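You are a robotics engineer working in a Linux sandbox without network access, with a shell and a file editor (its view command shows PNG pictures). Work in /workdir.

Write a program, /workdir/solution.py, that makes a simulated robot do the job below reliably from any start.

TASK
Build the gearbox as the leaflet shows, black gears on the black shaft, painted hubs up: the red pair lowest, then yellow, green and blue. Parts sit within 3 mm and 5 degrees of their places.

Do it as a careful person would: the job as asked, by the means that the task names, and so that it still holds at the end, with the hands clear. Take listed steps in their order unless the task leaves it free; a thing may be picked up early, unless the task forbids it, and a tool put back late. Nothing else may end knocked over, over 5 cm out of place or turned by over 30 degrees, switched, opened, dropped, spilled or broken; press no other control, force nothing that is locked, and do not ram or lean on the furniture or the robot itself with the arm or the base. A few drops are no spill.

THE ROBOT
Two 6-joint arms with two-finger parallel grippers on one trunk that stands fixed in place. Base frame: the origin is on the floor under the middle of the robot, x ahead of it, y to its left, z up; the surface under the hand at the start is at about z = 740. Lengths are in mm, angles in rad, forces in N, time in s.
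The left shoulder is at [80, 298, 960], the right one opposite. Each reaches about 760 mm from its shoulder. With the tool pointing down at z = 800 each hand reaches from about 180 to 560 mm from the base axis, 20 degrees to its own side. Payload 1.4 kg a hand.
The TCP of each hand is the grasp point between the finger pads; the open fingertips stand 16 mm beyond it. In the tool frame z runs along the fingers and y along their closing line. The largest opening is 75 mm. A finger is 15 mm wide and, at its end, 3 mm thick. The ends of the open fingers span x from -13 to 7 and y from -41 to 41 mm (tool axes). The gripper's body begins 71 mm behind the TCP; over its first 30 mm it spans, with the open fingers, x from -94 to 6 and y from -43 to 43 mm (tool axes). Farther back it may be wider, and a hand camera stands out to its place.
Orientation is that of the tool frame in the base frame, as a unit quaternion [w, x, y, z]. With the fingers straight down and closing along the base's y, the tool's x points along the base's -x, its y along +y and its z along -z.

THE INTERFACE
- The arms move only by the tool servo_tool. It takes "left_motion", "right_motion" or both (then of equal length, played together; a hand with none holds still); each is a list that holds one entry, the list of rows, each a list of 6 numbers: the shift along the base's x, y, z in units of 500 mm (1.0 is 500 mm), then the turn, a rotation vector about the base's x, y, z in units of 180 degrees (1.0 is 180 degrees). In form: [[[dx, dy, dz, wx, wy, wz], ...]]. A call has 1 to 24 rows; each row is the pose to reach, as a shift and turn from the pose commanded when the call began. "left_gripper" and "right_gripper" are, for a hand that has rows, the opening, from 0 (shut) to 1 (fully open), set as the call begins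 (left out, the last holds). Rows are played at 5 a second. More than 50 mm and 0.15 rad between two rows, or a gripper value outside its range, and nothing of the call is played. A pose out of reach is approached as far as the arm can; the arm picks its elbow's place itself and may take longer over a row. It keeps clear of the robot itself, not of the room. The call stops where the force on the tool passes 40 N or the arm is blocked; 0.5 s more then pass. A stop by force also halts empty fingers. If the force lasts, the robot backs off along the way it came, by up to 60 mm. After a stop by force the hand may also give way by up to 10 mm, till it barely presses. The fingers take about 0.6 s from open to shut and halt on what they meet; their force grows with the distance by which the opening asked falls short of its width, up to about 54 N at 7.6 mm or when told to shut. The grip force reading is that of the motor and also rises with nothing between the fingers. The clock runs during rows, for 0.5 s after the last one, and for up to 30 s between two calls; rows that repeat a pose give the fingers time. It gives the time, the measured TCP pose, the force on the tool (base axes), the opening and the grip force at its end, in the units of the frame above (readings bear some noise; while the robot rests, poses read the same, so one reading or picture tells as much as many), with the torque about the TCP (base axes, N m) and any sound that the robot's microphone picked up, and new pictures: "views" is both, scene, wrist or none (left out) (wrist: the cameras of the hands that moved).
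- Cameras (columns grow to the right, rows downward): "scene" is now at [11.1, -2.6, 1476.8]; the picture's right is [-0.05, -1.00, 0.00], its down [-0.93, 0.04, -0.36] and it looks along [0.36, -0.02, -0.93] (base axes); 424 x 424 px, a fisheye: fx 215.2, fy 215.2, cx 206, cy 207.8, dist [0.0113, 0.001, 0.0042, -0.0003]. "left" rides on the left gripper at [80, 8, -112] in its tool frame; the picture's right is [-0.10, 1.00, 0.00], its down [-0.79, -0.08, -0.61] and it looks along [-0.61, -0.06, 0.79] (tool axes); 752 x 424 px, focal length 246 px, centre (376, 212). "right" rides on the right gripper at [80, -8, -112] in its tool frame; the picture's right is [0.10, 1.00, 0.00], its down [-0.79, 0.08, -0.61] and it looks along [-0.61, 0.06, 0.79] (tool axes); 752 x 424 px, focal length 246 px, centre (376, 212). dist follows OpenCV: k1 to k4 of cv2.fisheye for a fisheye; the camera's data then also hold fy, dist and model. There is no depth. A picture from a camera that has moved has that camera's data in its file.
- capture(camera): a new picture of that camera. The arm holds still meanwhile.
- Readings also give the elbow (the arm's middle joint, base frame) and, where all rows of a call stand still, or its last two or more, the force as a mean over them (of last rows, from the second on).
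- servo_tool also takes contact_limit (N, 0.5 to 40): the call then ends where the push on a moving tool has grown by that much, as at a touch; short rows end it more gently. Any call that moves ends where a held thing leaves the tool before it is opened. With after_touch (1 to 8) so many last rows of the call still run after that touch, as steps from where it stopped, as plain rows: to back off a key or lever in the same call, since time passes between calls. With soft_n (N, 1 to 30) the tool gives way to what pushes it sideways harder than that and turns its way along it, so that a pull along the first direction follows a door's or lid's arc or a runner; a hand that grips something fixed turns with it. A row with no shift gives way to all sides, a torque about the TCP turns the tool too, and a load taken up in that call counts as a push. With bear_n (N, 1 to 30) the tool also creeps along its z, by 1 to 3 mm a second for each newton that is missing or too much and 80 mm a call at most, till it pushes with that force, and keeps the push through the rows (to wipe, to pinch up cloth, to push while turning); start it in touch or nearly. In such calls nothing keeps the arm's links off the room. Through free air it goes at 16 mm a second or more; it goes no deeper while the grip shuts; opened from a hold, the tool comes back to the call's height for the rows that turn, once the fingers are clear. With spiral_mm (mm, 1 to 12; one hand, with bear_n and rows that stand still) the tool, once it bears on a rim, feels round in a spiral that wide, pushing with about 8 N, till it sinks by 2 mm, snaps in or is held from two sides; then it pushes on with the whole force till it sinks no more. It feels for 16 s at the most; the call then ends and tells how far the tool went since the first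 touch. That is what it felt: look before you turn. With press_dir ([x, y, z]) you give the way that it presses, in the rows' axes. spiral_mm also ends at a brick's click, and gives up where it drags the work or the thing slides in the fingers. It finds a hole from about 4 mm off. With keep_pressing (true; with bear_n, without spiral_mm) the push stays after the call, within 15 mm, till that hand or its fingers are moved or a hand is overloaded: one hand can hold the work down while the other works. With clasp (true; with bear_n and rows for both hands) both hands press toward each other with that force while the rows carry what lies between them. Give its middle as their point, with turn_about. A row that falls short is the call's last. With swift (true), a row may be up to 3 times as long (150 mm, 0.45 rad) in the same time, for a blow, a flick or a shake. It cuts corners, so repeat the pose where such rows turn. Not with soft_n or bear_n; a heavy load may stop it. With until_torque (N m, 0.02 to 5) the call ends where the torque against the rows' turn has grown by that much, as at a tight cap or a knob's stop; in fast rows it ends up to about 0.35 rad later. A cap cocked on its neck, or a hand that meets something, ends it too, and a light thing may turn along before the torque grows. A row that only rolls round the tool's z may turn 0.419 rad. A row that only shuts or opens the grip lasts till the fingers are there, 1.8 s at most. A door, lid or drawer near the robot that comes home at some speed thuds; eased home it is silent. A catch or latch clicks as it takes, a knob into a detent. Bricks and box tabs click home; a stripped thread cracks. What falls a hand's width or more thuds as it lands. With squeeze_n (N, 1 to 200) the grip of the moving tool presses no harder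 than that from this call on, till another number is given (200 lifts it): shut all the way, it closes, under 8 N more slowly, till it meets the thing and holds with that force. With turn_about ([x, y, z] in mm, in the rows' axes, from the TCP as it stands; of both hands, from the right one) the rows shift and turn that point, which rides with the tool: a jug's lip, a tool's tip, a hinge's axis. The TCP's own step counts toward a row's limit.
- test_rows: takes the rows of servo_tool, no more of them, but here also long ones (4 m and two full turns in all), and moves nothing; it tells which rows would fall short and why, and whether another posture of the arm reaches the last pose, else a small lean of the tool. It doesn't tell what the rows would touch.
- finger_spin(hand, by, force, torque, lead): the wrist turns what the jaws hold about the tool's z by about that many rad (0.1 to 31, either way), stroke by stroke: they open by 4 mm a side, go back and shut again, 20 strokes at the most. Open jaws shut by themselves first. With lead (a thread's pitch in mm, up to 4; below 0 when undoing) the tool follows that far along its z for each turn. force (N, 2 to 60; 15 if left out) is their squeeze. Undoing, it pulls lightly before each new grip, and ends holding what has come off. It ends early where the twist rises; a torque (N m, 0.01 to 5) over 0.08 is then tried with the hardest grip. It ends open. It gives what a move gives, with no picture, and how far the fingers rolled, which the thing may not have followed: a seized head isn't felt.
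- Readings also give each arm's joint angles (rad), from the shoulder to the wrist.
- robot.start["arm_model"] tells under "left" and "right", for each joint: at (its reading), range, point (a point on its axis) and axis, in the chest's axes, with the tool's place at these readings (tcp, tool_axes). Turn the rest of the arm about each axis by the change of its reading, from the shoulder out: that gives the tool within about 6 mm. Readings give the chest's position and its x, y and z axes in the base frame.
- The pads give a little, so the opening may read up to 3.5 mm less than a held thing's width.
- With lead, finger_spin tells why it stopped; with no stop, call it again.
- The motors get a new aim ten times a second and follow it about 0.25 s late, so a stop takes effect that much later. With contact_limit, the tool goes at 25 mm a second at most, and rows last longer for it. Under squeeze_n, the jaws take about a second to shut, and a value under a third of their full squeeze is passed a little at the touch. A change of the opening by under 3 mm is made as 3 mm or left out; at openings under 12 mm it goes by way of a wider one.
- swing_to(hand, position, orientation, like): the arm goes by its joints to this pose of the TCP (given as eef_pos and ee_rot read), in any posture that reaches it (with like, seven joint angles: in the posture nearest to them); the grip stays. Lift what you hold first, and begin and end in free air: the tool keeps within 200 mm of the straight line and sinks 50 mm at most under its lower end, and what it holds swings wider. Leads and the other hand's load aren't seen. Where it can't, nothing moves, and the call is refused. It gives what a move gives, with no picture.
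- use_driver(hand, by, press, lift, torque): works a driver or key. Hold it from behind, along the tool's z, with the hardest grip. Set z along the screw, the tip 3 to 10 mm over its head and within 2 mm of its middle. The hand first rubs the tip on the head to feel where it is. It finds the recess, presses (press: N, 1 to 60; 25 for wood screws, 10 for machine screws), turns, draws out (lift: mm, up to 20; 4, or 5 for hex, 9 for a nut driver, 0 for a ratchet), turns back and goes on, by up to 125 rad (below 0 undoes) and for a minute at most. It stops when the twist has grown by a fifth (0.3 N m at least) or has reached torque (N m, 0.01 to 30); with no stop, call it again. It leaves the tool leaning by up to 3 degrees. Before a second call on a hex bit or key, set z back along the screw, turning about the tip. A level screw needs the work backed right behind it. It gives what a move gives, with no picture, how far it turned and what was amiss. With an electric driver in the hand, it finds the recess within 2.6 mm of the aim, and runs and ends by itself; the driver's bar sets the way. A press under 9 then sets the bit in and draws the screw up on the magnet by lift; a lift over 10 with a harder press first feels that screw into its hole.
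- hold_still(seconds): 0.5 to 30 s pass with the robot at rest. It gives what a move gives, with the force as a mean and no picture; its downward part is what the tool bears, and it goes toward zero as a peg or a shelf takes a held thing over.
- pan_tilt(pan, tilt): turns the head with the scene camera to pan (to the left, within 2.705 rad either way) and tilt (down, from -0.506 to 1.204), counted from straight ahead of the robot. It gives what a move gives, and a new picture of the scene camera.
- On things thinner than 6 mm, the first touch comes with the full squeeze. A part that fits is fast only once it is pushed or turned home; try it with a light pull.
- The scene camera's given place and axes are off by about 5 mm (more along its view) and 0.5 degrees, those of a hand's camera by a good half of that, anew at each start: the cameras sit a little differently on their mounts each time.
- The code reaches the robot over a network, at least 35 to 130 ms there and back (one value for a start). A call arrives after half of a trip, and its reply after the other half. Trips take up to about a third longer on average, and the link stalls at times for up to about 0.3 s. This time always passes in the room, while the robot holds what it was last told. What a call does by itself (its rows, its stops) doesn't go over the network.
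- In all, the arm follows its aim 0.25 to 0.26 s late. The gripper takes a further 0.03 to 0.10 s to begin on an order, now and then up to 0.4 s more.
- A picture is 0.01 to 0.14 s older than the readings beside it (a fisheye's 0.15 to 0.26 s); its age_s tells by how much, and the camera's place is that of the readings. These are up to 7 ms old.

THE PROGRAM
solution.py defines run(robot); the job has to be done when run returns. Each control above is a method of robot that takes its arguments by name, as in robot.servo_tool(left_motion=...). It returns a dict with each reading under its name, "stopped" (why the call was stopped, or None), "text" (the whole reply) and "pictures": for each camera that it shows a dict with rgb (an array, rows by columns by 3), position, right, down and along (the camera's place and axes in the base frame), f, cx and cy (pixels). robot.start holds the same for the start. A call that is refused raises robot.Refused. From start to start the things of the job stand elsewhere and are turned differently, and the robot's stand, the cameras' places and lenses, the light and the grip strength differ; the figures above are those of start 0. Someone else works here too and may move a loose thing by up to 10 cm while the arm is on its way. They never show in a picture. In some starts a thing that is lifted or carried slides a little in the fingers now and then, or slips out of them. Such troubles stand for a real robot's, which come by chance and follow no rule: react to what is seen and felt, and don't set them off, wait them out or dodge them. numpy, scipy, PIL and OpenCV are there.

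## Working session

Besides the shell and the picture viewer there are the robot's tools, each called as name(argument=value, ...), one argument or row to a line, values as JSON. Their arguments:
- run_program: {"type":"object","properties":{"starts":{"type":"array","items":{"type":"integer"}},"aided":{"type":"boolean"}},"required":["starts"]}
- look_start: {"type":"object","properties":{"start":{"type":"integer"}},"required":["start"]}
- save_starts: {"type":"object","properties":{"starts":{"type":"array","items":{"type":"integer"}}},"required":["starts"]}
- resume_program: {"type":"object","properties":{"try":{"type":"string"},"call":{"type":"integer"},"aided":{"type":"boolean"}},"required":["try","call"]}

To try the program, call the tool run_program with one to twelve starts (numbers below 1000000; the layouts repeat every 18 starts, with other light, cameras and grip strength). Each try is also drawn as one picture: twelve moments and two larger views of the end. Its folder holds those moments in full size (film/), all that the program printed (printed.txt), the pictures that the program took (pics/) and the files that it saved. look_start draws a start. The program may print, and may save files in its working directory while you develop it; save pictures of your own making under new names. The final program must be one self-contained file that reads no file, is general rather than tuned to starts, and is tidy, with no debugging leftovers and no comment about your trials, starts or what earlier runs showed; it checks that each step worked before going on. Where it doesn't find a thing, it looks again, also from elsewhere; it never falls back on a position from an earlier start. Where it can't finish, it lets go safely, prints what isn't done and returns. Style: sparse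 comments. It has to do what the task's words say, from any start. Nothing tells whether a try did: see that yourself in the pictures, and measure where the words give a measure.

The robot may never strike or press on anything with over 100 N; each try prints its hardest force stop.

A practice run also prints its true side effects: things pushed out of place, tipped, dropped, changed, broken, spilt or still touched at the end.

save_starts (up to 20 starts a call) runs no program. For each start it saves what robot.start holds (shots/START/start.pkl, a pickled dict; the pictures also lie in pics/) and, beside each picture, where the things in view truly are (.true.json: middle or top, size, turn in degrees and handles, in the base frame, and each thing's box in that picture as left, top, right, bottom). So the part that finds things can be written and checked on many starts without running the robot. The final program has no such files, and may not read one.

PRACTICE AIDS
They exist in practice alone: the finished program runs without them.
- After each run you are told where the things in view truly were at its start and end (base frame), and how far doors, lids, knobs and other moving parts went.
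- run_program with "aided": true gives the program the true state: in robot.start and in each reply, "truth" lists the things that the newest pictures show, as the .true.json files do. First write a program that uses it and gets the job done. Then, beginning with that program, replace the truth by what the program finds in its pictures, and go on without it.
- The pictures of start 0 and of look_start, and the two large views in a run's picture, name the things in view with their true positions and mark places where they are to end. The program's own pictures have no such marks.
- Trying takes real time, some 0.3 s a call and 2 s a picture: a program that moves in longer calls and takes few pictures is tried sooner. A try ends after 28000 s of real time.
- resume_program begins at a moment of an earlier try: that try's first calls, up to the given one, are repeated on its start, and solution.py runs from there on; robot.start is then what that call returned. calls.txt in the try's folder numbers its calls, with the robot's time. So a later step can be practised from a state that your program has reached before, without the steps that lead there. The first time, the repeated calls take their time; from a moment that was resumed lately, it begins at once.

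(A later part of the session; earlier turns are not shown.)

```bash
cd /workdir; ls; ls dev tmp; wc -l dev/*.py; cat tmp/build.py; cat tmp/driver.py
```

```text
dev
old
olddev
pics
runs
shots
solution.py
start0
tmp
dev:
__pycache__
arm.py
dbg.py
detect.py
harness.py
job.py
kin.py
parts.py
plan.py
vision.py

tmp:
V10.pkl
a.png
al.py
al2.py
b.png
b1.py
b2.py
body.pkl
build.py
c.png
c1.py
c2.py
c3.py
c4.py
chk.py
chk2.py
colours.pkl
d1.py
d2.py
d3.py
dr.py
dr2.py
dr3.py
dr4.py
dr5.py
driver.py
drum.pkl
ds.py
e1.py
e2.py
e3.py
e4.py
e5.py
e6.py
e7.py
e8.py
e9.py
ed.py
ends.py
f1.py
final.py
final_v1.py
fl.sh
g1.py
g2.py
g3.py
h1.py
h2.py
h3.py
h4.py
h5.py
held.pkl
ho.py
hs.py
hs2.py
hs3.py
hs4.py
hs5.py
id1.py
id2.py
id3.py
ih.py
inject.py
k.py
lg.sh
m1.py
m2.py
mem.py
mk.py
mkheld.py
o1
o1.py
o1.txt
o2
o2.py
o2.txt
o3.py
o4.py
o5.py
ov.py
p1.py
p2.py
p3.py
pl.py
pv.py
r1.py
r2.py
resume.txt
rods.pkl
s1.py
s2.py
sl.py
sp.py
sp2.py
stock.py
study.py
sv.py
t.py
t1.py
t2.py
t3.py
t4.py
tab.py
v.py
world_015_start0.pkl
world_016_start19.pkl
world_016_start20.pkl
world_016_start21.pkl
world_016_start22.pkl
world_016_start23.pkl
world_016_start24.pkl
world_016_start27.pkl
world_016_start29.pkl
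world_016_start30.pkl
world_016_start31.pkl
world_016_start33.pkl
world_016_start34.pkl
  201 dev/arm.py
   10 dev/dbg.py
  260 dev/detect.py
   52 dev/harness.py
  532 dev/job.py
   98 dev/kin.py
  234 dev/parts.py
  181 dev/plan.py
  330 dev/vision.py
 1898 total
import re,ast,sys
HEAD='''"""Builds the gearbox from the loose parts on the board.

The hand cameras locate themselves on the board and its housing, find the parts, and check each one once it is in.
Lengths are in mm, angles in rad.
"""
import cv2
import numpy as np
from scipy.spatial.transform import Rotation as Rot
'''
TITLES=dict(kin='Poses and kinematics',vision='Cameras and the board',arm='One arm',parts='The parts',detect='Finding parts',plan='Choosing grasps',job='The job')
out=[HEAD]
for name,title in TITLES.items():
    L=[l for l in open(f'/workdir/dev/{name}.py').read().split('\n') if not l.endswith('# DBG') and not re.match(r'(import|from) ',l)]
    out.append(f'\n# ---- {title} ----\n\n'+'\n'.join(L).strip('\n')+'\n')
src='\n'.join(out)
src=re.sub(r'\n{4,}','\n\n\n',src)
tree=ast.parse(src)
open(sys.argv[1] if len(sys.argv)>1 else '/workdir/solution.py','w').write(src)
names=[n.id for n in ast.walk(tree) if isinstance(n,ast.Name) and isinstance(n.ctx,ast.Load)]+[n.attr for n in ast.walk(tree) if isinstance(n,ast.Attribute) and isinstance(n.ctx,ast.Load)]
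for n in ast.walk(tree):
    if isinstance(n,(ast.FunctionDef,ast.ClassDef)) and n.name not in names and n.name not in('run','__init__'): print('unused',n.name)
    if isinstance(n,ast.Attribute) and isinstance(n.ctx,ast.Store) and n.attr not in names: print('unused attr',n.attr)
    if isinstance(n,ast.FunctionDef):
        loads={m.id for m in ast.walk(n) if isinstance(m,ast.Name) and isinstance(m.ctx,ast.Load)}
        for m in ast.walk(n):
            if isinstance(m,ast.Name) and isinstance(m.ctx,ast.Store) and m.id not in loads and m.id!='_': print('unused local',n.name,m.id)
for n in tree.body:
    if isinstance(n,ast.Assign):
        for m in ast.walk(n):
            if isinstance(m,ast.Name) and isinstance(m.ctx,ast.Store) and m.id not in names: print('unused global',m.id)
for w in ('log(','STATE','truth','keep_view','checkpoint'):
    for l in src.split('\n'):
        if re.search(r'(?<![.\w])'+re.escape(w),l): print('leftover',l)
print(src.count('\n'),'lines; longest',max(map(len,src.split('\n'))))
import sys,traceback,os,glob
os.environ['OPENBLAS_NUM_THREADS']='1'
sys.path.insert(0,'/workdir/dev')
from harness import *
from job import *
cv2.setNumThreads(1)
def run(robot):
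    job=Job(Recorder(robot))
    try:
        if robot.start['clock']>1:
            f,*n=open('/workdir/tmp/resume.txt').read().split(); restore(job,f)
            if n:
                k=sum(bool(s.part) for s in job.steps); miss=job.missing; every=job.steps
                class Few(list):
                    def __iter__(s): return iter(every if sys._getframe(1).f_code.co_name!='build' else every[:k+int(n[0])])
                job.steps=Few(every)
        job.build(); job.finish()
    except Exception: traceback.print_exc(file=sys.stdout); log(traceback.format_exc())
    dump(job)
```

```bash
cd /workdir; python3 tmp/build.py; sed -n 1,660p solution.py
```

```text
unused local __init__ free
unused local __init__ free
unused local explain free
unused local explain free
1806 lines; longest 150
"""Builds the gearbox from the loose parts on the board.

The hand cameras locate themselves on the board and its housing, find the parts, and check each one once it is in.
Lengths are in mm, angles in rad.
"""
import cv2
import numpy as np
from scipy.spatial.transform import Rotation as Rot


# ---- Poses and kinematics ----

SIDE = {'left': 1.0, 'right': -1.0}
Q_HOME = np.array([0, 0, np.pi / 2, np.pi / 2, np.pi / 2, 0])
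Q_LOW = np.array([-2.583, -1.536, 0.035, -1.536, 0.035, -2.059])
Q_HIGH = np.array([3.019, 2.059, 3.054, 1.536, 3.107, 2.059])
DOWN = np.diag([-1.0, 1.0, -1.0])
AHEAD, LEFT, UP = np.eye(3)


def rotvec(w):
    w = np.asarray(w, float)
    return Rot.from_rotvec(w.reshape(-1, 3)).as_matrix().reshape(*w.shape, 3)


def about(axis, angle):
    return rotvec(np.multiply.outer(angle, axis))


def logrot(m):
    return Rot.from_matrix(m).as_rotvec()


def unit(v):
    return np.asarray(v, float) / (np.linalg.norm(v, axis=-1, keepdims=True) + 1e-12)


def tool_rot(yaw, pitch):
    return about(UP, yaw) @ about(-LEFT, pitch) @ DOWN


def pose(p, r=np.eye(3)):
    """A 4 x 4 pose, or a stack of them."""
    m = np.zeros((*np.broadcast_shapes(np.shape(p)[:-1], np.shape(r)[:-2]), 4, 4))
    m[..., :3, :3], m[..., :3, 3], m[..., 3, 3] = r, p, 1
    return m


def inverse(m):
    return np.linalg.inv(m)


def carry(m, x):
    """Points x (n by 3) moved by a pose or by each of a stack of poses."""
    return x @ np.swapaxes(m[..., :3, :3], -1, -2) + m[..., None, :3, 3]


def shifted(m, by):
    return pose(by) @ m


def pose_gap(a, b):
    return np.r_[a[:3, 3] - b[:3, 3], logrot(a[:3, :3] @ b[:3, :3].T)]


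def nudged(m, x):
    return pose(m[:3, 3] + x[:3], rotvec(x[3:]) @ m[:3, :3])


def chain(side, q):
    """The tool's pose in the base frame at joint angles q (one set or a stack)."""
    q = np.asarray(q) - Q_HOME
    y = 300 * side
    points = [[60, y, 920], [80, y, 960], [80, y, 1224], [325, y, 1284], [364.5, y, 1210], [325, y, 1174.7]]
    m = pose([281, y, 1043.7], DOWN)
    for j, axis in reversed(list(enumerate([-side * UP, LEFT, LEFT, LEFT, side * AHEAD, side * UP]))):
        r = about(axis, q[..., j])
        m = pose(points[j] - r @ np.array(points[j]), r) @ m
    return m


def joints_for(side, m):
    """Elbow-up joint angles for tool poses; out of reach, those of the stretched arm."""
    mirror = np.array([1, side, 1])
    p, r = m[..., :3, 3] * mirror, m[..., :3, :3] * mirror * mirror[:, None]
    w = p - 44 * r[..., 0] - 166.3 * r[..., 2] - [60, 300, 960]
    turn = np.arctan2(w[..., 1], w[..., 0])
    r = about(UP, -turn) @ r
    q5 = np.arcsin(np.clip(r[..., 1, 2], -1, 1))
    lean = np.arctan2(-r[..., 0, 2], -r[..., 2, 2])
    roll = about(AHEAD, -q5) @ about(LEFT, -lean) @ r @ DOWN
    u, v = np.hypot(w[..., 0], w[..., 1]) - 20 + 74 * np.sin(lean), w[..., 2] + 74 * np.cos(lean)
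    d, fore = np.hypot(u, v), np.hypot(245, 60)
    q2 = np.arctan2(u, v) - np.arccos(np.clip((264 ** 2 + d * d - fore ** 2) / (2 * 264 * d), -1, 1))
    q3 = np.arccos(np.clip((d * d - 264 ** 2 - fore ** 2) / (2 * 264 * fore), -1, 1)) + np.arctan2(60, 245)
    return np.stack([-turn, q2, q3, lean - q2 - q3 + np.pi, q5 + np.pi / 2, np.arctan2(roll[..., 1, 0], roll[..., 0, 0])], -1)


def joint_room(q):
    """How far (rad) joint angles lie inside their ranges; the elbow counts as stretched at 0.42."""
    return np.minimum(np.minimum(q - Q_LOW, Q_HIGH - q).min(-1) - 0.03, (q[..., 2] - 0.42) / 3)


def trunk_room(m):
    """How far the hand and the wrist stay ahead of the trunk, with 200 mm counted as 1 rad."""
    x = carry(m, np.array([[-94, 60, -55], [-94, -60, -55], [7, 60, -55], [7, -60, -55], [100, 0, -125], [-44, 0, -166], [-44, 0, -205.0]]))
    return (x[..., 0] + 0.3 * np.maximum(np.abs(x[..., 1]) - 150, 0) - [160, 160, 160, 160, 160, 195, 195]).min(-1) / 200


# ---- Cameras and the board ----

# The board frame: origin on the board midway between the bearing seats, x away from the robot, z up.
TABLE = -14.0
BOARD = (-180.0, 150.0, 420.0)
BASE = (-66.0, 93.0, 102.0, 9.2)
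SEAT_Y, SEAT_FLOOR, SEAT_TOP = 21.0, 23.5, 30.0
PILLAR_Y, PILLAR_TOP = 74.0, 89.8
BOSS_X, BOSS_TOP = 49.8, 34.2
RIM_TOP = 33.4
RIM = [(-51.5, 0), (-51.5, 40), (-48, 54), (-36, 72), (-20, 82), (0, 86), (20, 82), (37, 70), (55, 47), (72, 24), (81, 8)]
HOLDER_X, HOLDER_Y, HOLDER_TOP, PEG_Y, RAILS_Y = 105.0, 150.0, 21.0, 225.0, (321.0, 352.0)

LIGHT = np.array([1, 1, 1]) / 3
BLUE = np.array([-0.6, 0, 0.6])
RED = np.array([0.7, -0.7, 0])
YELLOW = np.array([0.35, 0.35, -0.7])
GREEN = np.array([-0.5, 1, -0.5])
BRASS = np.array([0.28, 0.28, -0.77])
ANY = np.zeros(3)


def across(axis):
    """Two unit vectors at right angles to the axis and to each other."""
    a = unit(np.cross([0, 1, 0] if abs(axis[1]) < 0.8 else [1, 0, 0], axis))
    return a, np.cross(axis, a)


def edges(x, tangent, outward, tint):
    """Edge samples: place, tangent, outward direction, and the colour that is stronger on the inner side."""
    return np.stack(np.broadcast_arrays(x, tangent, outward, tint), 1).astype(float)


def segment(a, b, outward, tint, n):
    a, b = np.array(a, float), np.array(b, float)
    return edges(a + (b - a) * np.linspace(0, 1, n)[:, None], unit(b - a), outward, tint)


def circle(centre, radius, tint, n=32, axis=UP):
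    a, b = across(axis)
    t = np.arange(n)[:, None] * 2 * np.pi / n
    out = a * np.cos(t) + b * np.sin(t)
    return edges(centre + radius * out, np.cross(axis, out), out, tint)


def flanks(foot, axis, radius, low, high, eye, tint, n):
    """The two outlines of a cylinder as seen from the eye."""
    to = eye - foot
    to = to - axis * (to @ axis)
    c = min(radius / np.linalg.norm(to), 0.9)
    outs = [unit(to) * c + s * np.cross(axis, unit(to)) * np.sqrt(1 - c * c) for s in (1, -1)]
    return np.concatenate([segment(foot + radius * o + low * axis, foot + radius * o + high * axis, o, tint, n) for o in outs])


def hidden(x, eye, solids):
    """Which points lie behind one of the cylinders (foot, axis, radius, height)."""
    out = np.zeros(len(x), bool)
    ray = eye - x
    length = np.linalg.norm(ray, axis=1)
    ray = ray / length[:, None]
    for foot, axis, radius, height in solids:
        d = x - foot
        dz, rz = d @ axis, ray @ axis + 1e-9
        a, b, c = 1 - rz * rz + 1e-9, np.sum(d * ray, 1) - dz * rz, np.sum(d * d, 1) - dz * dz - radius ** 2
        root = np.sqrt(np.maximum(b * b - a * c, 0))
        t0, t1 = -dz / rz, (height - dz) / rz
        near = np.maximum(np.maximum((-b - root) / a, np.minimum(t0, t1)), 1.0)
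        out |= np.minimum(np.minimum((-b + root) / a, np.maximum(t0, t1)), length) > near + 0.3
    return out


def finger_edges(width):
    lines = [([-7.0, -0.24, 13], [-37.6, 1.1, -22], [-1, -1, 0], 14), ([6.1, 2.6, 14], [6.5, 5.4, -3], [0, 1, 0], 8),
             ([6.5, 5.5, -8], [7.3, 16.7, -38], [0, 1, 0], 12)]
    one = np.concatenate([segment(a, b, out, -LIGHT, n) for a, b, out, n in lines])
    one[:, 0, 1] += width / 2
    other = one.copy()
    other[:, :3, 1] *= -1
    return np.concatenate([one, other])


# Slices of a finger along the tool's z: z, back edge, front edge, thickness.
FINGER = np.array([[15.5, -4, 6.3, 2.6], [-6, -23.5, 6.6, 5.5], [-38, -53, 7.3, 17], [-47, -68, 7.3, 22], [-55, -94, 7.3, 23],
                   [-71, -94, 7.3, 23]])


def hand_hulls(width):
    hulls = []
    for s in (1, -1):
        for a, b in zip(FINGER, FINGER[1:]):
            hulls.append([[x, s * (width / 2 + y), z] for z, back, front, thick in (a, b) for x in (back, front) for y in (0, thick)])
    hulls.append([[x, y, z] for x in (-94, 10) for y in (-48, 48) for z in (-57, -100)])
    return np.array(hulls, float)


def camera_pose(pic):
    return pose(pic['position'], Rot.from_matrix(np.array([pic['right'], pic['down'], pic['along']]).T).as_matrix())


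class View:
    """A picture and the pose of its camera in the board frame."""

    def __init__(self, pic, camera):
        self.img = pic['rgb'].astype(np.float32)
        self.f, self.mid, self.dist = pic['f'], np.array([pic['cx'], pic['cy']]) - 0.5, pic.get('dist')
        self.blind, self.maps = np.zeros(self.img.shape[:2], np.uint8), None
        self.place(camera)

    def place(self, camera):
        self.eye, self.axes = camera[:3, 3], camera[:3, :3]

    def project(self, x):
        p = (x - self.eye) @ self.axes
        if self.dist is None:
            return np.clip(p[..., :2] / np.maximum(p[..., 2:], 5) * self.f + self.mid, -9e3, 9e3)
        r = np.linalg.norm(p[..., :2], axis=-1, keepdims=True) + 1e-9
        t = np.arctan2(r, p[..., 2:])
        return p[..., :2] / r * t * np.polyval([*self.dist[::-1], 1], t * t) * self.f + self.mid

    def rays(self, uv):
        d = (uv - self.mid) / self.f
        return np.concatenate([d, np.ones_like(d[..., :1])], -1) @ self.axes.T

    def sample(self, img, uv):
        flat = np.asarray(uv, np.float32).reshape(-1, 2)
        n = len(flat)
        flat = np.concatenate([flat, np.zeros((1024 - n % 1024, 2), np.float32)]).reshape(-1, 1024, 2)
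        got = cv2.remap(img, flat, None, cv2.INTER_LINEAR)
        return got.reshape(-1, *img.shape[2:])[:n].reshape(*np.shape(uv)[:-1], *img.shape[2:])

    def inside(self, x, margin=3):
        uv = self.project(x)
        return np.all((uv > margin) & (uv < np.array(self.blind.shape[::-1]) - 1 - margin), -1)

    def shows(self, x):
        return self.inside(x) & (self.sample(self.blind, self.project(x)) == 0)

    def outline(self, hulls, grow=0):
        """The pixels that convex bodies, each given by its points, cover."""
        mask = np.zeros_like(self.blind)
        for hull in hulls:
            if len(hull) and ((hull - self.eye) @ self.axes[:, 2]).max() > 10:
                cv2.fillConvexPoly(mask, cv2.convexHull(np.rint(self.project(hull)).astype(np.int32)), 255)
        return cv2.dilate(mask, cv2.getStructuringElement(cv2.MORPH_ELLIPSE, (2 * grow + 1,) * 2))

    def normals(self, e):
        uv = self.project(e[:, 0])
        t = self.project(e[:, 0] + 0.1 * e[:, 1]) - uv
        t /= np.linalg.norm(t, axis=1, keepdims=True) + 1e-12
        n = t[:, ::-1] * [1, -1]
        return uv, t, n * np.sign(np.sum(n * (self.project(e[:, 0] + 0.1 * e[:, 2]) - uv), 1, keepdims=True))

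    @staticmethod
    def contrast(step, tint):
        """How well colour steps (inner less outer side) agree with the edges' tints."""
        return np.where(tint.any(-1), np.sum(step * tint, -1), np.linalg.norm(step, axis=-1) / 1.7)

    def profiles(self, e, s):
        """The colours at offsets s (pixels) across each edge sample."""
        uv, t, n = self.normals(e)
        line = uv[:, None] + s[:, None] * n[:, None]
        return sum(self.sample(self.img, line + k * t[:, None]) for k in (-1, 0, 1)) / 3, uv, n

    def strength(self, e):
        """Up to 1, how strong an edge the picture has at each sample."""
        profile = self.profiles(e, np.arange(-1.25, 1.3, 0.5))[0]
        inner, outer = profile[:, :-3], profile[:, 3:]
        return np.tanh(4 * self.contrast(inner - outer, e[:, None, 3]) / (np.minimum(inner, outer).mean(-1) + 25)).max(1)

    def match(self, e, reach):
        """For each sample the nearest fitting edge in the picture: found, pixel, normal."""
        s = np.arange(-reach - 1, reach + 1.01, 0.5)
        profile, uv, n = self.profiles(e, s)
        g = self.contrast(profile[:, :-2] - profile[:, 2:], e[:, None, 3])
        s, mid = s[2:-2], g[:, 1:-1]
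        peak = (mid >= g[:, :-2]) & (mid >= g[:, 2:]) & (mid > 3.5)
        k = np.argmax(peak * np.sqrt(np.abs(mid)) * np.exp(-0.5 * (s / reach) ** 2), 1)
        i = np.arange(len(e))
        a, b, c = g[i, k], g[i, k + 1], g[i, k + 2]
        found = peak[i, k]
        return found, uv + (found * (s[k] + 0.25 * (a - c) / np.minimum(a - 2 * b + c, -1e-6)))[:, None] * n, n


def fit_edges(state, x, prior, reaches):
    """Fits parameters x with prior information matrix `prior` about zero.

    state(x) sets the model up and gives (view, edge samples, usable) triples.
    Returns x, the pictures' information matrix and the share of samples that lie on an edge.
    """
    x = np.array(x, float)
    info, share = np.zeros((len(x), len(x))), 0.0
    for reach in reaches:
        found, total = [], 0
        for view, e, usable in state(x):
            usable = usable()
            ok, uv, n = view.match(e, reach)
            found.append((ok & usable, uv, n))
            total += usable.sum()

        def misfit(y):
            return np.concatenate([np.sum((view.project(e[:, 0]) - uv) * n, 1)[ok] for (view, e, _), (ok, uv, n) in zip(state(y), found)])

        r = misfit(x)
        if len(r) < 6:
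            return x, np.zeros_like(info), 0.0
        jac = np.array([misfit(x + 1e-4 * d) - r for d in np.eye(len(x))]).T / 1e-4
        step = np.zeros(len(x))
        for scale in np.maximum(0.35, reach * np.array([0.6, 0.4, 0.3, 0.2, 0.2])):
            w = 1 / (1 + ((r + jac @ step) / scale) ** 2) ** 2 / (2 * scale) ** 2
            info = jac.T @ (jac * w[:, None])
            step = -np.linalg.solve(info + prior, jac.T @ (w * r) + prior @ x)
        x += step
        share = np.sum(np.abs(r + jac @ step) < 0.7) / total
    state(x)
    return x, info, share


def rectangle_edges(x0, x1, y, low, high, eye, tint, trim, step):
    out = []
    for a, b, o in (([x0, -y], [x0, y], [-1, 0]), ([x1, -y], [x1, y], [1, 0]), ([x0, y], [x1, y], [0, 1]), ([x0, -y], [x1, -y], [0, -1])):
        d = unit(np.subtract(b, a)) * trim
        facing = (eye[:2] - a) @ o / (eye[2] - high) * (high - low)
        levels = [(low, tint), (high, LIGHT)] if facing > 3 else [(low if facing > 0 else high, tint)]
        for z, t in levels:
            out.append(segment([*(a + d), z], [*(b - d), z], [*o, 0], t, int(np.linalg.norm(np.subtract(b, a)) / step)))
    return np.concatenate(out)


def board_edges(eye):
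    out = [rectangle_edges(*BOARD, TABLE, 0, eye, RED, 4, 7), rectangle_edges(*BASE[:3], 0, BASE[3], eye, BLUE, 9, 4),
           circle([BOSS_X, 0, BOSS_TOP], 12, LIGHT, 20), circle([BOSS_X, 0, BOSS_TOP], 3.9, -LIGHT, 10),
           segment([-53.55, -36, RIM_TOP], [-53.55, 36, RIM_TOP], [-1, 0, 0], LIGHT, 16),
           segment([-49.2, -36, RIM_TOP], [-49.2, 36, RIM_TOP], [1, 0, 0], LIGHT, 16)]
    for s in (1, -1):
        seat = circle([0, s * SEAT_Y, SEAT_TOP + 0.2], 23.4, LIGHT, 40)
        out += [seat[s * seat[:, 0, 1] > 2], circle([0, s * PILLAR_Y, PILLAR_TOP], 10.95, LIGHT, 24),
                circle([0, s * PILLAR_Y, PILLAR_TOP], 3.9, -LIGHT, 12), circle([0, s * SEAT_Y, SEAT_TOP - 0.2], 17.8, -LIGHT, 30),
                circle([0, s * SEAT_Y, SEAT_FLOOR], 7.3, -LIGHT, 14),
                flanks(np.array([0, s * PILLAR_Y, 0]), UP, 11, 38, PILLAR_TOP - 3, eye, ANY, 12),
                circle([HOLDER_X, s * HOLDER_Y, HOLDER_TOP], 14.1, ANY, 12),
< truncated lines 355-377 >
...ll()]), view.project(x)) > 0) & (x[:, 2] < BASE[3] + 1)


def swing_onto_board(view, e, span):
    """Turns the camera to the orientation within span at which most edge samples meet an edge."""
    uv, _, n = view.normals(e)
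    soft = cv2.GaussianBlur(view.img, (0, 0), 2.0)
    gx, gy = (cv2.Sobel(soft, cv2.CV_32F, *d) / 8 for d in ((1, 0), (0, 1)))
    step = np.arange(-span, span + 1e-6, 0.012)
    rays, best = view.rays(uv) @ view.axes, (-1, None)
    for roll in step[::2]:
        turns = rotvec([[a, b, roll] for a in step for b in step])
        p = rays @ turns
        at = p[..., :2] / p[..., 2:] * view.f + view.mid
        drop = -(view.sample(gx, at) * n[:, :1] + view.sample(gy, at) * n[:, 1:])
        score = np.sum(np.tanh(view.contrast(drop, e[:, 3]) / 4) * (view.sample(view.blind, at) == 0), 1)
        best = max(best, (score.max(), turns[score.argmax()]), key=lambda b: b[0])
    view.axes = view.axes @ best[1]


def locate_camera(view, cov, solids):
    """Corrects the camera's pose by the board's edges. Returns the correction, its information and the share matched."""
    eye, axes = view.eye, view.axes
    e = board_edges(eye)

    def usable():
        return view.shows(e[:, 0]) & ~hidden(e[:, 0], view.eye, solids) & ~behind_housing(view, e[:, 0])

    def state(x):
        view.eye, view.axes = eye + x[:3], rotvec(x[3:]) @ axes
        return [(view, e, usable)]

    best = (None, None, -1.0)
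    for spread in (cov, cov + np.diag(np.r_[4, 4, 4, [0.02] * 3] ** 2)):
        state(np.zeros(6))
        blur = view.f * np.sqrt(np.trace(spread[3:, 3:]) + np.trace(spread[:3, :3]) / 200 ** 2)
        if blur > 12:
            swing_onto_board(view, e[usable() & e[:, 3].any(1)], min(blur / view.f, 0.132))
        reaches = [r for r in (10, 8, 6, 5, 4) if r < 2 * blur] + [3, 2, 1.5]
        found = fit_edges(state, np.r_[0, 0, 0, logrot(view.axes @ axes.T)], np.linalg.inv(spread), reaches)
        best = found if found[2] > best[2] + 0.06 else best
        if best[2] > 0.72:
            break
    state(best[0])
    return best


def find_board(pic):
    """The board's pose in the base frame from a picture of the head camera, and the match's quality."""
    view = View(pic, camera_pose(pic))
    cell, z = 3.0, 754.0
    xs, ys = np.arange(100, 1000, cell), np.arange(-850, 850, cell)
    top = view.sample(view.img, view.project(np.stack(np.broadcast_arrays(xs[:, None], ys, z), -1)))
    red, green, blue = np.moveaxis(top / (top.sum(-1, keepdims=True) + 30), -1, 0)
    warm, cold = np.tanh((red - green) * 25), np.clip((blue - red) * 15, 0, 1)
    gx, gy = np.meshgrid(np.arange(-70, 71) * cell, np.arange(-160, 161) * cell, indexing='ij')
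    best = (-1, None, 0)
    for turn in np.radians(np.arange(-20, 21, 2.0)):
        x, y = gx * np.cos(turn) + gy * np.sin(turn), gy * np.cos(turn) - gx * np.sin(turn)
        depth = np.minimum(np.minimum(x - BOARD[0], BOARD[1] - x), BOARD[2] - abs(y))
        inner = np.minimum(np.minimum(x - BASE[0], BASE[1] - x), BASE[2] - abs(y))
        border, plate = np.sign(depth) * (abs(depth) < 24), 1.0 * (inner > 0) * (np.hypot(x, y) > 90)
        score = sum(cv2.matchTemplate(np.float32(m), np.float32(k / abs(k).sum()), cv2.TM_CCORR) for m, k in ((warm, border), (cold, plate)))
        i, j = np.unravel_index(score.argmax(), score.shape)
        best = max(best, (score[i, j], np.array([xs[i + 70], ys[j + 160], z]), turn), key=lambda b: b[0])
    return pose(best[1], about(UP, best[2])), best[0]


# ---- One arm ----

# Unknowns of an arm: joint offsets, sag of joints 2 to 4, pose of the arm's foot, pose of the hand on the wrist.
ERROR_SPREAD = np.r_[np.radians([0.8, 0.8, 0.8, 2.5, 2, 2]), np.radians([0.12, 0.15, 0.5]), 12, 12, 8, np.radians([0.6, 0.6, 1.5]),
                     2, 2, 2, np.radians([1, 1, 1])]
PLAY = np.diag(np.r_[0.5, 0.5, 0.5, np.radians([0.12] * 3)] ** 2)
BACKLASH = np.radians([0.06, 0.06, 0, 0.02, 0.1, 0.04])
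DEAD_BAND = np.radians([0.03, 0.18, 0.25, 0.55, 0.42, 0.4]) + BACKLASH
FULL_OPENING = 75.0


def read_pose(reply, name):
    return pose(reply[name + '_eef_pos'], Rot.from_quat(np.roll(reply[name + '_ee_rot'], -1)).as_matrix())


def sag(q, give):
    """How far gravity bends the joints that carry the arm."""
    fore = q[..., 1] + q[..., 2] - np.pi / 2
    lean = fore + q[..., 3] - np.pi / 2
    wrist = 178 * np.cos(lean) - (999 + 459 * np.sin(q[..., 4])) * np.sin(lean)
    elbow = wrist + 18 * (245 * np.cos(fore) + 60 * np.sin(fore))
    shoulder = elbow + 28.5 * 264 * np.sin(q[..., 1])
    load = np.stack([shoulder, elbow, wrist], -1) / 1000 - [6, 4, 0.3]
    return (load * give) @ np.eye(6)[1:4]


class Arm:
    """An arm that is moved in the board frame and learns its own errors from its camera."""

    def __init__(self, robot, name, reply):
        self.robot, self.name, self.side = robot, name, SIDE[name]
        self.board = np.eye(4)
        self.err, self.cov = np.zeros(len(ERROR_SPREAD)), np.diag(ERROR_SPREAD ** 2)
        self.nudge, self.q = np.zeros(6), np.delete(reply[name + '_joint angles'], 2)
        self.read(reply)
        self.aim, self.drift, self.sure, self.adrift = self.q.copy(), np.zeros(6), 0.0, False
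        self.mount = inverse(read_pose(reply, name)) @ camera_pose(reply['pictures'][name])

    def read(self, reply):
        """Takes the joint angles from all readings together, as each is rounded."""
        self.reply = reply
        q = np.delete(reply[self.name + '_joint angles'], 2)
        here = chain(self.side, q)
        jac = np.array([pose_gap(m, here) for m in chain(self.side, q + 1e-5 * np.eye(6))]).T / 1e-5
        weight = 1 / np.r_[[0.1] * 3, [0.0008] * 3, [0.001] * 6]
        gap = np.r_[pose_gap(read_pose(reply, self.name), here), np.zeros(6)]
        q += np.linalg.lstsq(np.r_[jac, np.eye(6)] * weight[:, None], gap * weight, rcond=None)[0]
        self.q = np.clip(self.q, q - BACKLASH, q + BACKLASH)
        self.width = reply[self.name + '_gripper_width']

    def frames(self, err):
        pivot = np.array([450, 150 * self.side, 800])
        foot = pose(pivot + err[9:12], rotvec(err[12:15])) @ pose(-pivot)
        return inverse(self.board) @ foot, pose(err[15:18], rotvec(err[18:21]))

    def model(self, q, err):
        foot, wrist = self.frames(err)
        return foot @ chain(self.side, q + err[:6] + sag(q, err[6:9])) @ wrist

    def hand(self, q=None):
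        """The hand's true pose at joint readings q."""
        m = self.model(self.q if q is None else q, self.err)
        return pose(m[..., :3, 3] + self.nudge[:3], rotvec(self.nudge[3:]) @ m[..., :3, :3])

    def joints(self, m):
        """The joint readings at which the hand truly has these poses."""
        foot, wrist = self.frames(self.err)
        m = pose(m[..., :3, 3] - self.nudge[:3], rotvec(-self.nudge[3:]) @ m[..., :3, :3])
        q = joints_for(self.side, inverse(foot) @ m @ inverse(wrist)) - self.err[:6]
        return q - sag(q - sag(q, self.err[6:9]), self.err[6:9])

    def room(self, m):
        """How far the arm is from its limits: as the motors read it, as its links truly stand, and from the trunk."""
        foot, wrist = self.frames(self.err)
        stretch = 190 * (self.err[3] + 1.5 * self.err[2]) * AHEAD
        tool = inverse(foot) @ m @ inverse(wrist)
        return np.min([joint_room(self.joints(m)), joint_room(joints_for(self.side, shifted(tool, stretch))), trunk_room(tool)], 0)

    def within_reach(self, m):
        """The pose, moved toward or away from the shoulder as far as the arm needs."""
        inward = unit((carry(inverse(self.board), np.array([[60, 300 * self.side, 0]]))[0] - m[:3, 3]) * [1, 1, 0])
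        tries = shifted(m, np.array(sorted(range(-40, 200, 2), key=abs))[:, None] * inward)
        return tries[np.argmax(np.minimum(self.room(tries), 0.04))]

    def send(self, aims, opening=None, **options):
        start, lead = chain(self.side, self.aim), np.clip(self.aim - self.q - self.drift, -DEAD_BAND, DEAD_BAND)
        rows = [(pose_gap(m, start) / np.repeat([500, np.pi], 3)).tolist() for m in chain(self.side, np.array(aims))]
        if opening is not None:
            options[self.name + '_gripper'] = float(np.clip(opening / FULL_OPENING, 0, 1))
        self.read(self.robot.servo_tool(**{self.name + '_motion': [rows]}, **options))
        stopped = self.reply['stopped'] or ('out of reach' in self.reply['text'] and 'out of reach')
        self.aim = np.array(aims[-1])
        if stopped or 'bear_n' in options:
            self.aim, self.adrift = self.q + self.drift + lead, True
        return stopped

    def anchor(self):
        """Sets the commanded pose anew where a stop or a search has left it unknown. For free air only."""
        if self.adrift:
            m = chain(self.side, self.aim)
            try:
                self.read(self.robot.swing_to(hand=self.name, position=m[:3, 3].tolist(), like=np.insert(self.aim, 2, 0).tolist(),
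                                              orientation=np.roll(Rot.from_matrix(m[:3, :3]).as_quat(), 1).tolist()))
                self.adrift = False
            except self.robot.Refused:
                self.sure = 0.0

    def follow(self, path, step=30.0, rest=2, opening=None, views='none', free=True, **options):
        """Moves along a path of joint readings in even rows, leading each joint by its friction."""
        path = np.array([self.q, *path])
        poses = chain(self.side, path)
        gaps = np.array([pose_gap(a, b) for a, b in zip(poses[1:], poses)])
        length = np.r_[0, np.cumsum(np.maximum(np.linalg.norm(gaps[:, :3], axis=1), 280 * np.linalg.norm(gaps[:, 3:], axis=1)) + 1e-6)]
        count = int(length[-1] / step) + 1
        shares = np.arange(1, count + 1) / count if count < 4 else np.r_[0.4, 1.1 + np.arange(count - 1), count - 0.3, count] / count
        rows = np.array([np.interp(np.minimum(shares, 1) * length[-1], length, column) for column in path.T]).T
        lead, lag, aims = np.clip(self.aim - self.q - self.drift, -DEAD_BAND, DEAD_BAND), self.q.copy(), []
        for q in np.clip(rows, Q_LOW + 0.02 - self.drift, Q_HIGH - 0.02 - self.drift):
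            moves = np.abs(q - lag) > 0.25 * DEAD_BAND
            lead, lag = np.where(moves, np.sign(q - lag) * DEAD_BAND, lead), np.where(moves, q, lag)
            aims.append(lag + lead + self.drift)
        aims += aims[-1:] * rest
        for chunk in np.array_split(np.array(aims), (len(aims) + 21) // 22, axis=0):
            last = np.array_equal(chunk[-1], aims[-1])
            stopped = self.send(chunk, opening, views=views if last else 'none', **options)
            opening = None
            if stopped:
                return stopped
        if free:
            self.drift = np.clip(self.drift + (1 - self.sure) * (lag - self.q), -0.08, 0.08)
            self.sure = min(self.sure + 0.35, 0.7)
        return None

    def line(self, goal, **options):
        """Moves the hand straight to a pose."""
        here = self.hand()
        gap = pose_gap(goal, here)
        count = int(np.linalg.norm(gap[:3]) / 8 + np.linalg.norm(gap[3:]) / 0.05) + 1
        way = [nudged(here, gap * (k + 1) / count) for k in range(count)]
        return self.follow([self.joints(m if self.room(m) > -0.02 else self.within_reach(m)) for m in way], **options)

    def settle(self, goal, point, tolerance, back=UP * 9, tries=4):
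        """Brings a point of the hand to its goal, and tells whether the way was free.

        Joints stick on small moves, so after a miss it backs off and comes again.
        """
        point, high = np.array([point], float), 0
        for k in range(tries):
            if k:
                self.line(shifted(goal, back), rest=0, free=False)
            drift = self.drift.copy()
            stopped = self.line(goal, step=4)
            miss = (carry(goal, point) - carry(self.hand(), point))[0]
            high = high + 1 if miss[2] < -4 else 0
            if stopped or high > 2 or (high > 1 and miss[2] < -6):
                self.drift = drift
                return False
            if np.linalg.norm(miss * [1, 1, 0.5]) < tolerance * (1 + 0.15 * k):
                break
        return True

    def grip(self, opening, rows=4, **options):
        return self.send([self.aim] * rows, opening, **options)

    def fit_mount(self, shots):
        """Finds the camera's true place on the hand from the outlines of the open fingers."""
        views = [(View(pic, self.mount), finger_edges(width)) for pic, width in shots]

        def state(x):
            for view, _ in views:
                view.place(nudged(self.mount, x))
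            return [(view, e, lambda e=e: np.ones(len(e), bool)) for view, e in views]

        x, _, share = fit_edges(state, np.zeros(6), np.diag(1 / np.r_[3, 2, 3.5, [0.004] * 3] ** 2), (14, 10, 6, 4, 2, 1.5))
        if share > 0.4:
            self.mount = nudged(self.mount, x)

    def make_view(self, pic, solids):
        """Places a picture in the board frame, and learns from it how the arm errs."""
        guess = self.model(self.q, self.err) @ self.mount
        view = View(pic, self.mount)
        view.blind = view.outline(hand_hulls(self.width), 2)
        view.place(guess)
        jac = np.array([pose_gap(self.model(self.q, self.err + 0.01 * d) @ self.mount, guess) / 0.01 / d.sum()
                        for d in np.diag(ERROR_SPREAD)]).T
        cov = jac @ self.cov @ jac.T + PLAY
        view.surprise, info, view.share = locate_camera(view, cov, solids)
        if view.share > 0.45:
            gain = self.cov @ jac.T @ np.linalg.inv(cov)
            self.err = self.err + gain @ view.surprise
            self.cov = self.cov - gain @ (cov - np.linalg.inv(np.linalg.inv(cov) + info)) @ gain.T
        else:
            view.place(guess)
        view.hand = pose(view.eye, view.axes) @ inverse(self.mount)
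        self.nudge = pose_gap(view.hand, self.model(self.q, self.err))
        return view


# ---- The parts ----

BORE, HUB = 7.6, 10.55
# The point of the finger pads that a part's axis passes through, in the tool frame, and the same for a shallow grasp.
PAD, TIP = np.array([1.5, 0, 11.5]), np.array([1.5, 0, 14.0])
PAINTS = {'red': RED, 'yellow': YELLOW, 'green': GREEN, 'blue': BLUE}
OUTLINE = {'black': -LIGHT, 'steel': ANY, 'brass': BRASS}
STUFFS = [*OUTLINE, *PAINTS, 'bare steel', 'bare black']


def patch(stuff, start, end, weight=1.0, at=(0, 0)):
    """Samples (place, normal, stuff, area) of the band between two circles (radius, z); it faces right of that way."""
    (r0, z0), (r1, z1) = start, end
    length = np.hypot(r1 - r0, z1 - z0)
    area = np.pi * (r0 + r1) * length
    k = np.arange(int(8 + np.sqrt(area)))
    t, out = (k + 0.5) / len(k), about(UP, 2.39996 * k)[:, :, 0]
    r, z = r0 + (r1 - r0) * t, z0 + (z1 - z0) * t
    normal = (out * (z1 - z0) - UP * (r1 - r0)) / length
    return np.c_[out * r[:, None] + UP * z[:, None] + [*at, 0], normal, np.full(len(k), STUFFS.index(stuff)), weight * area * r / r.sum()]


class Round:
```

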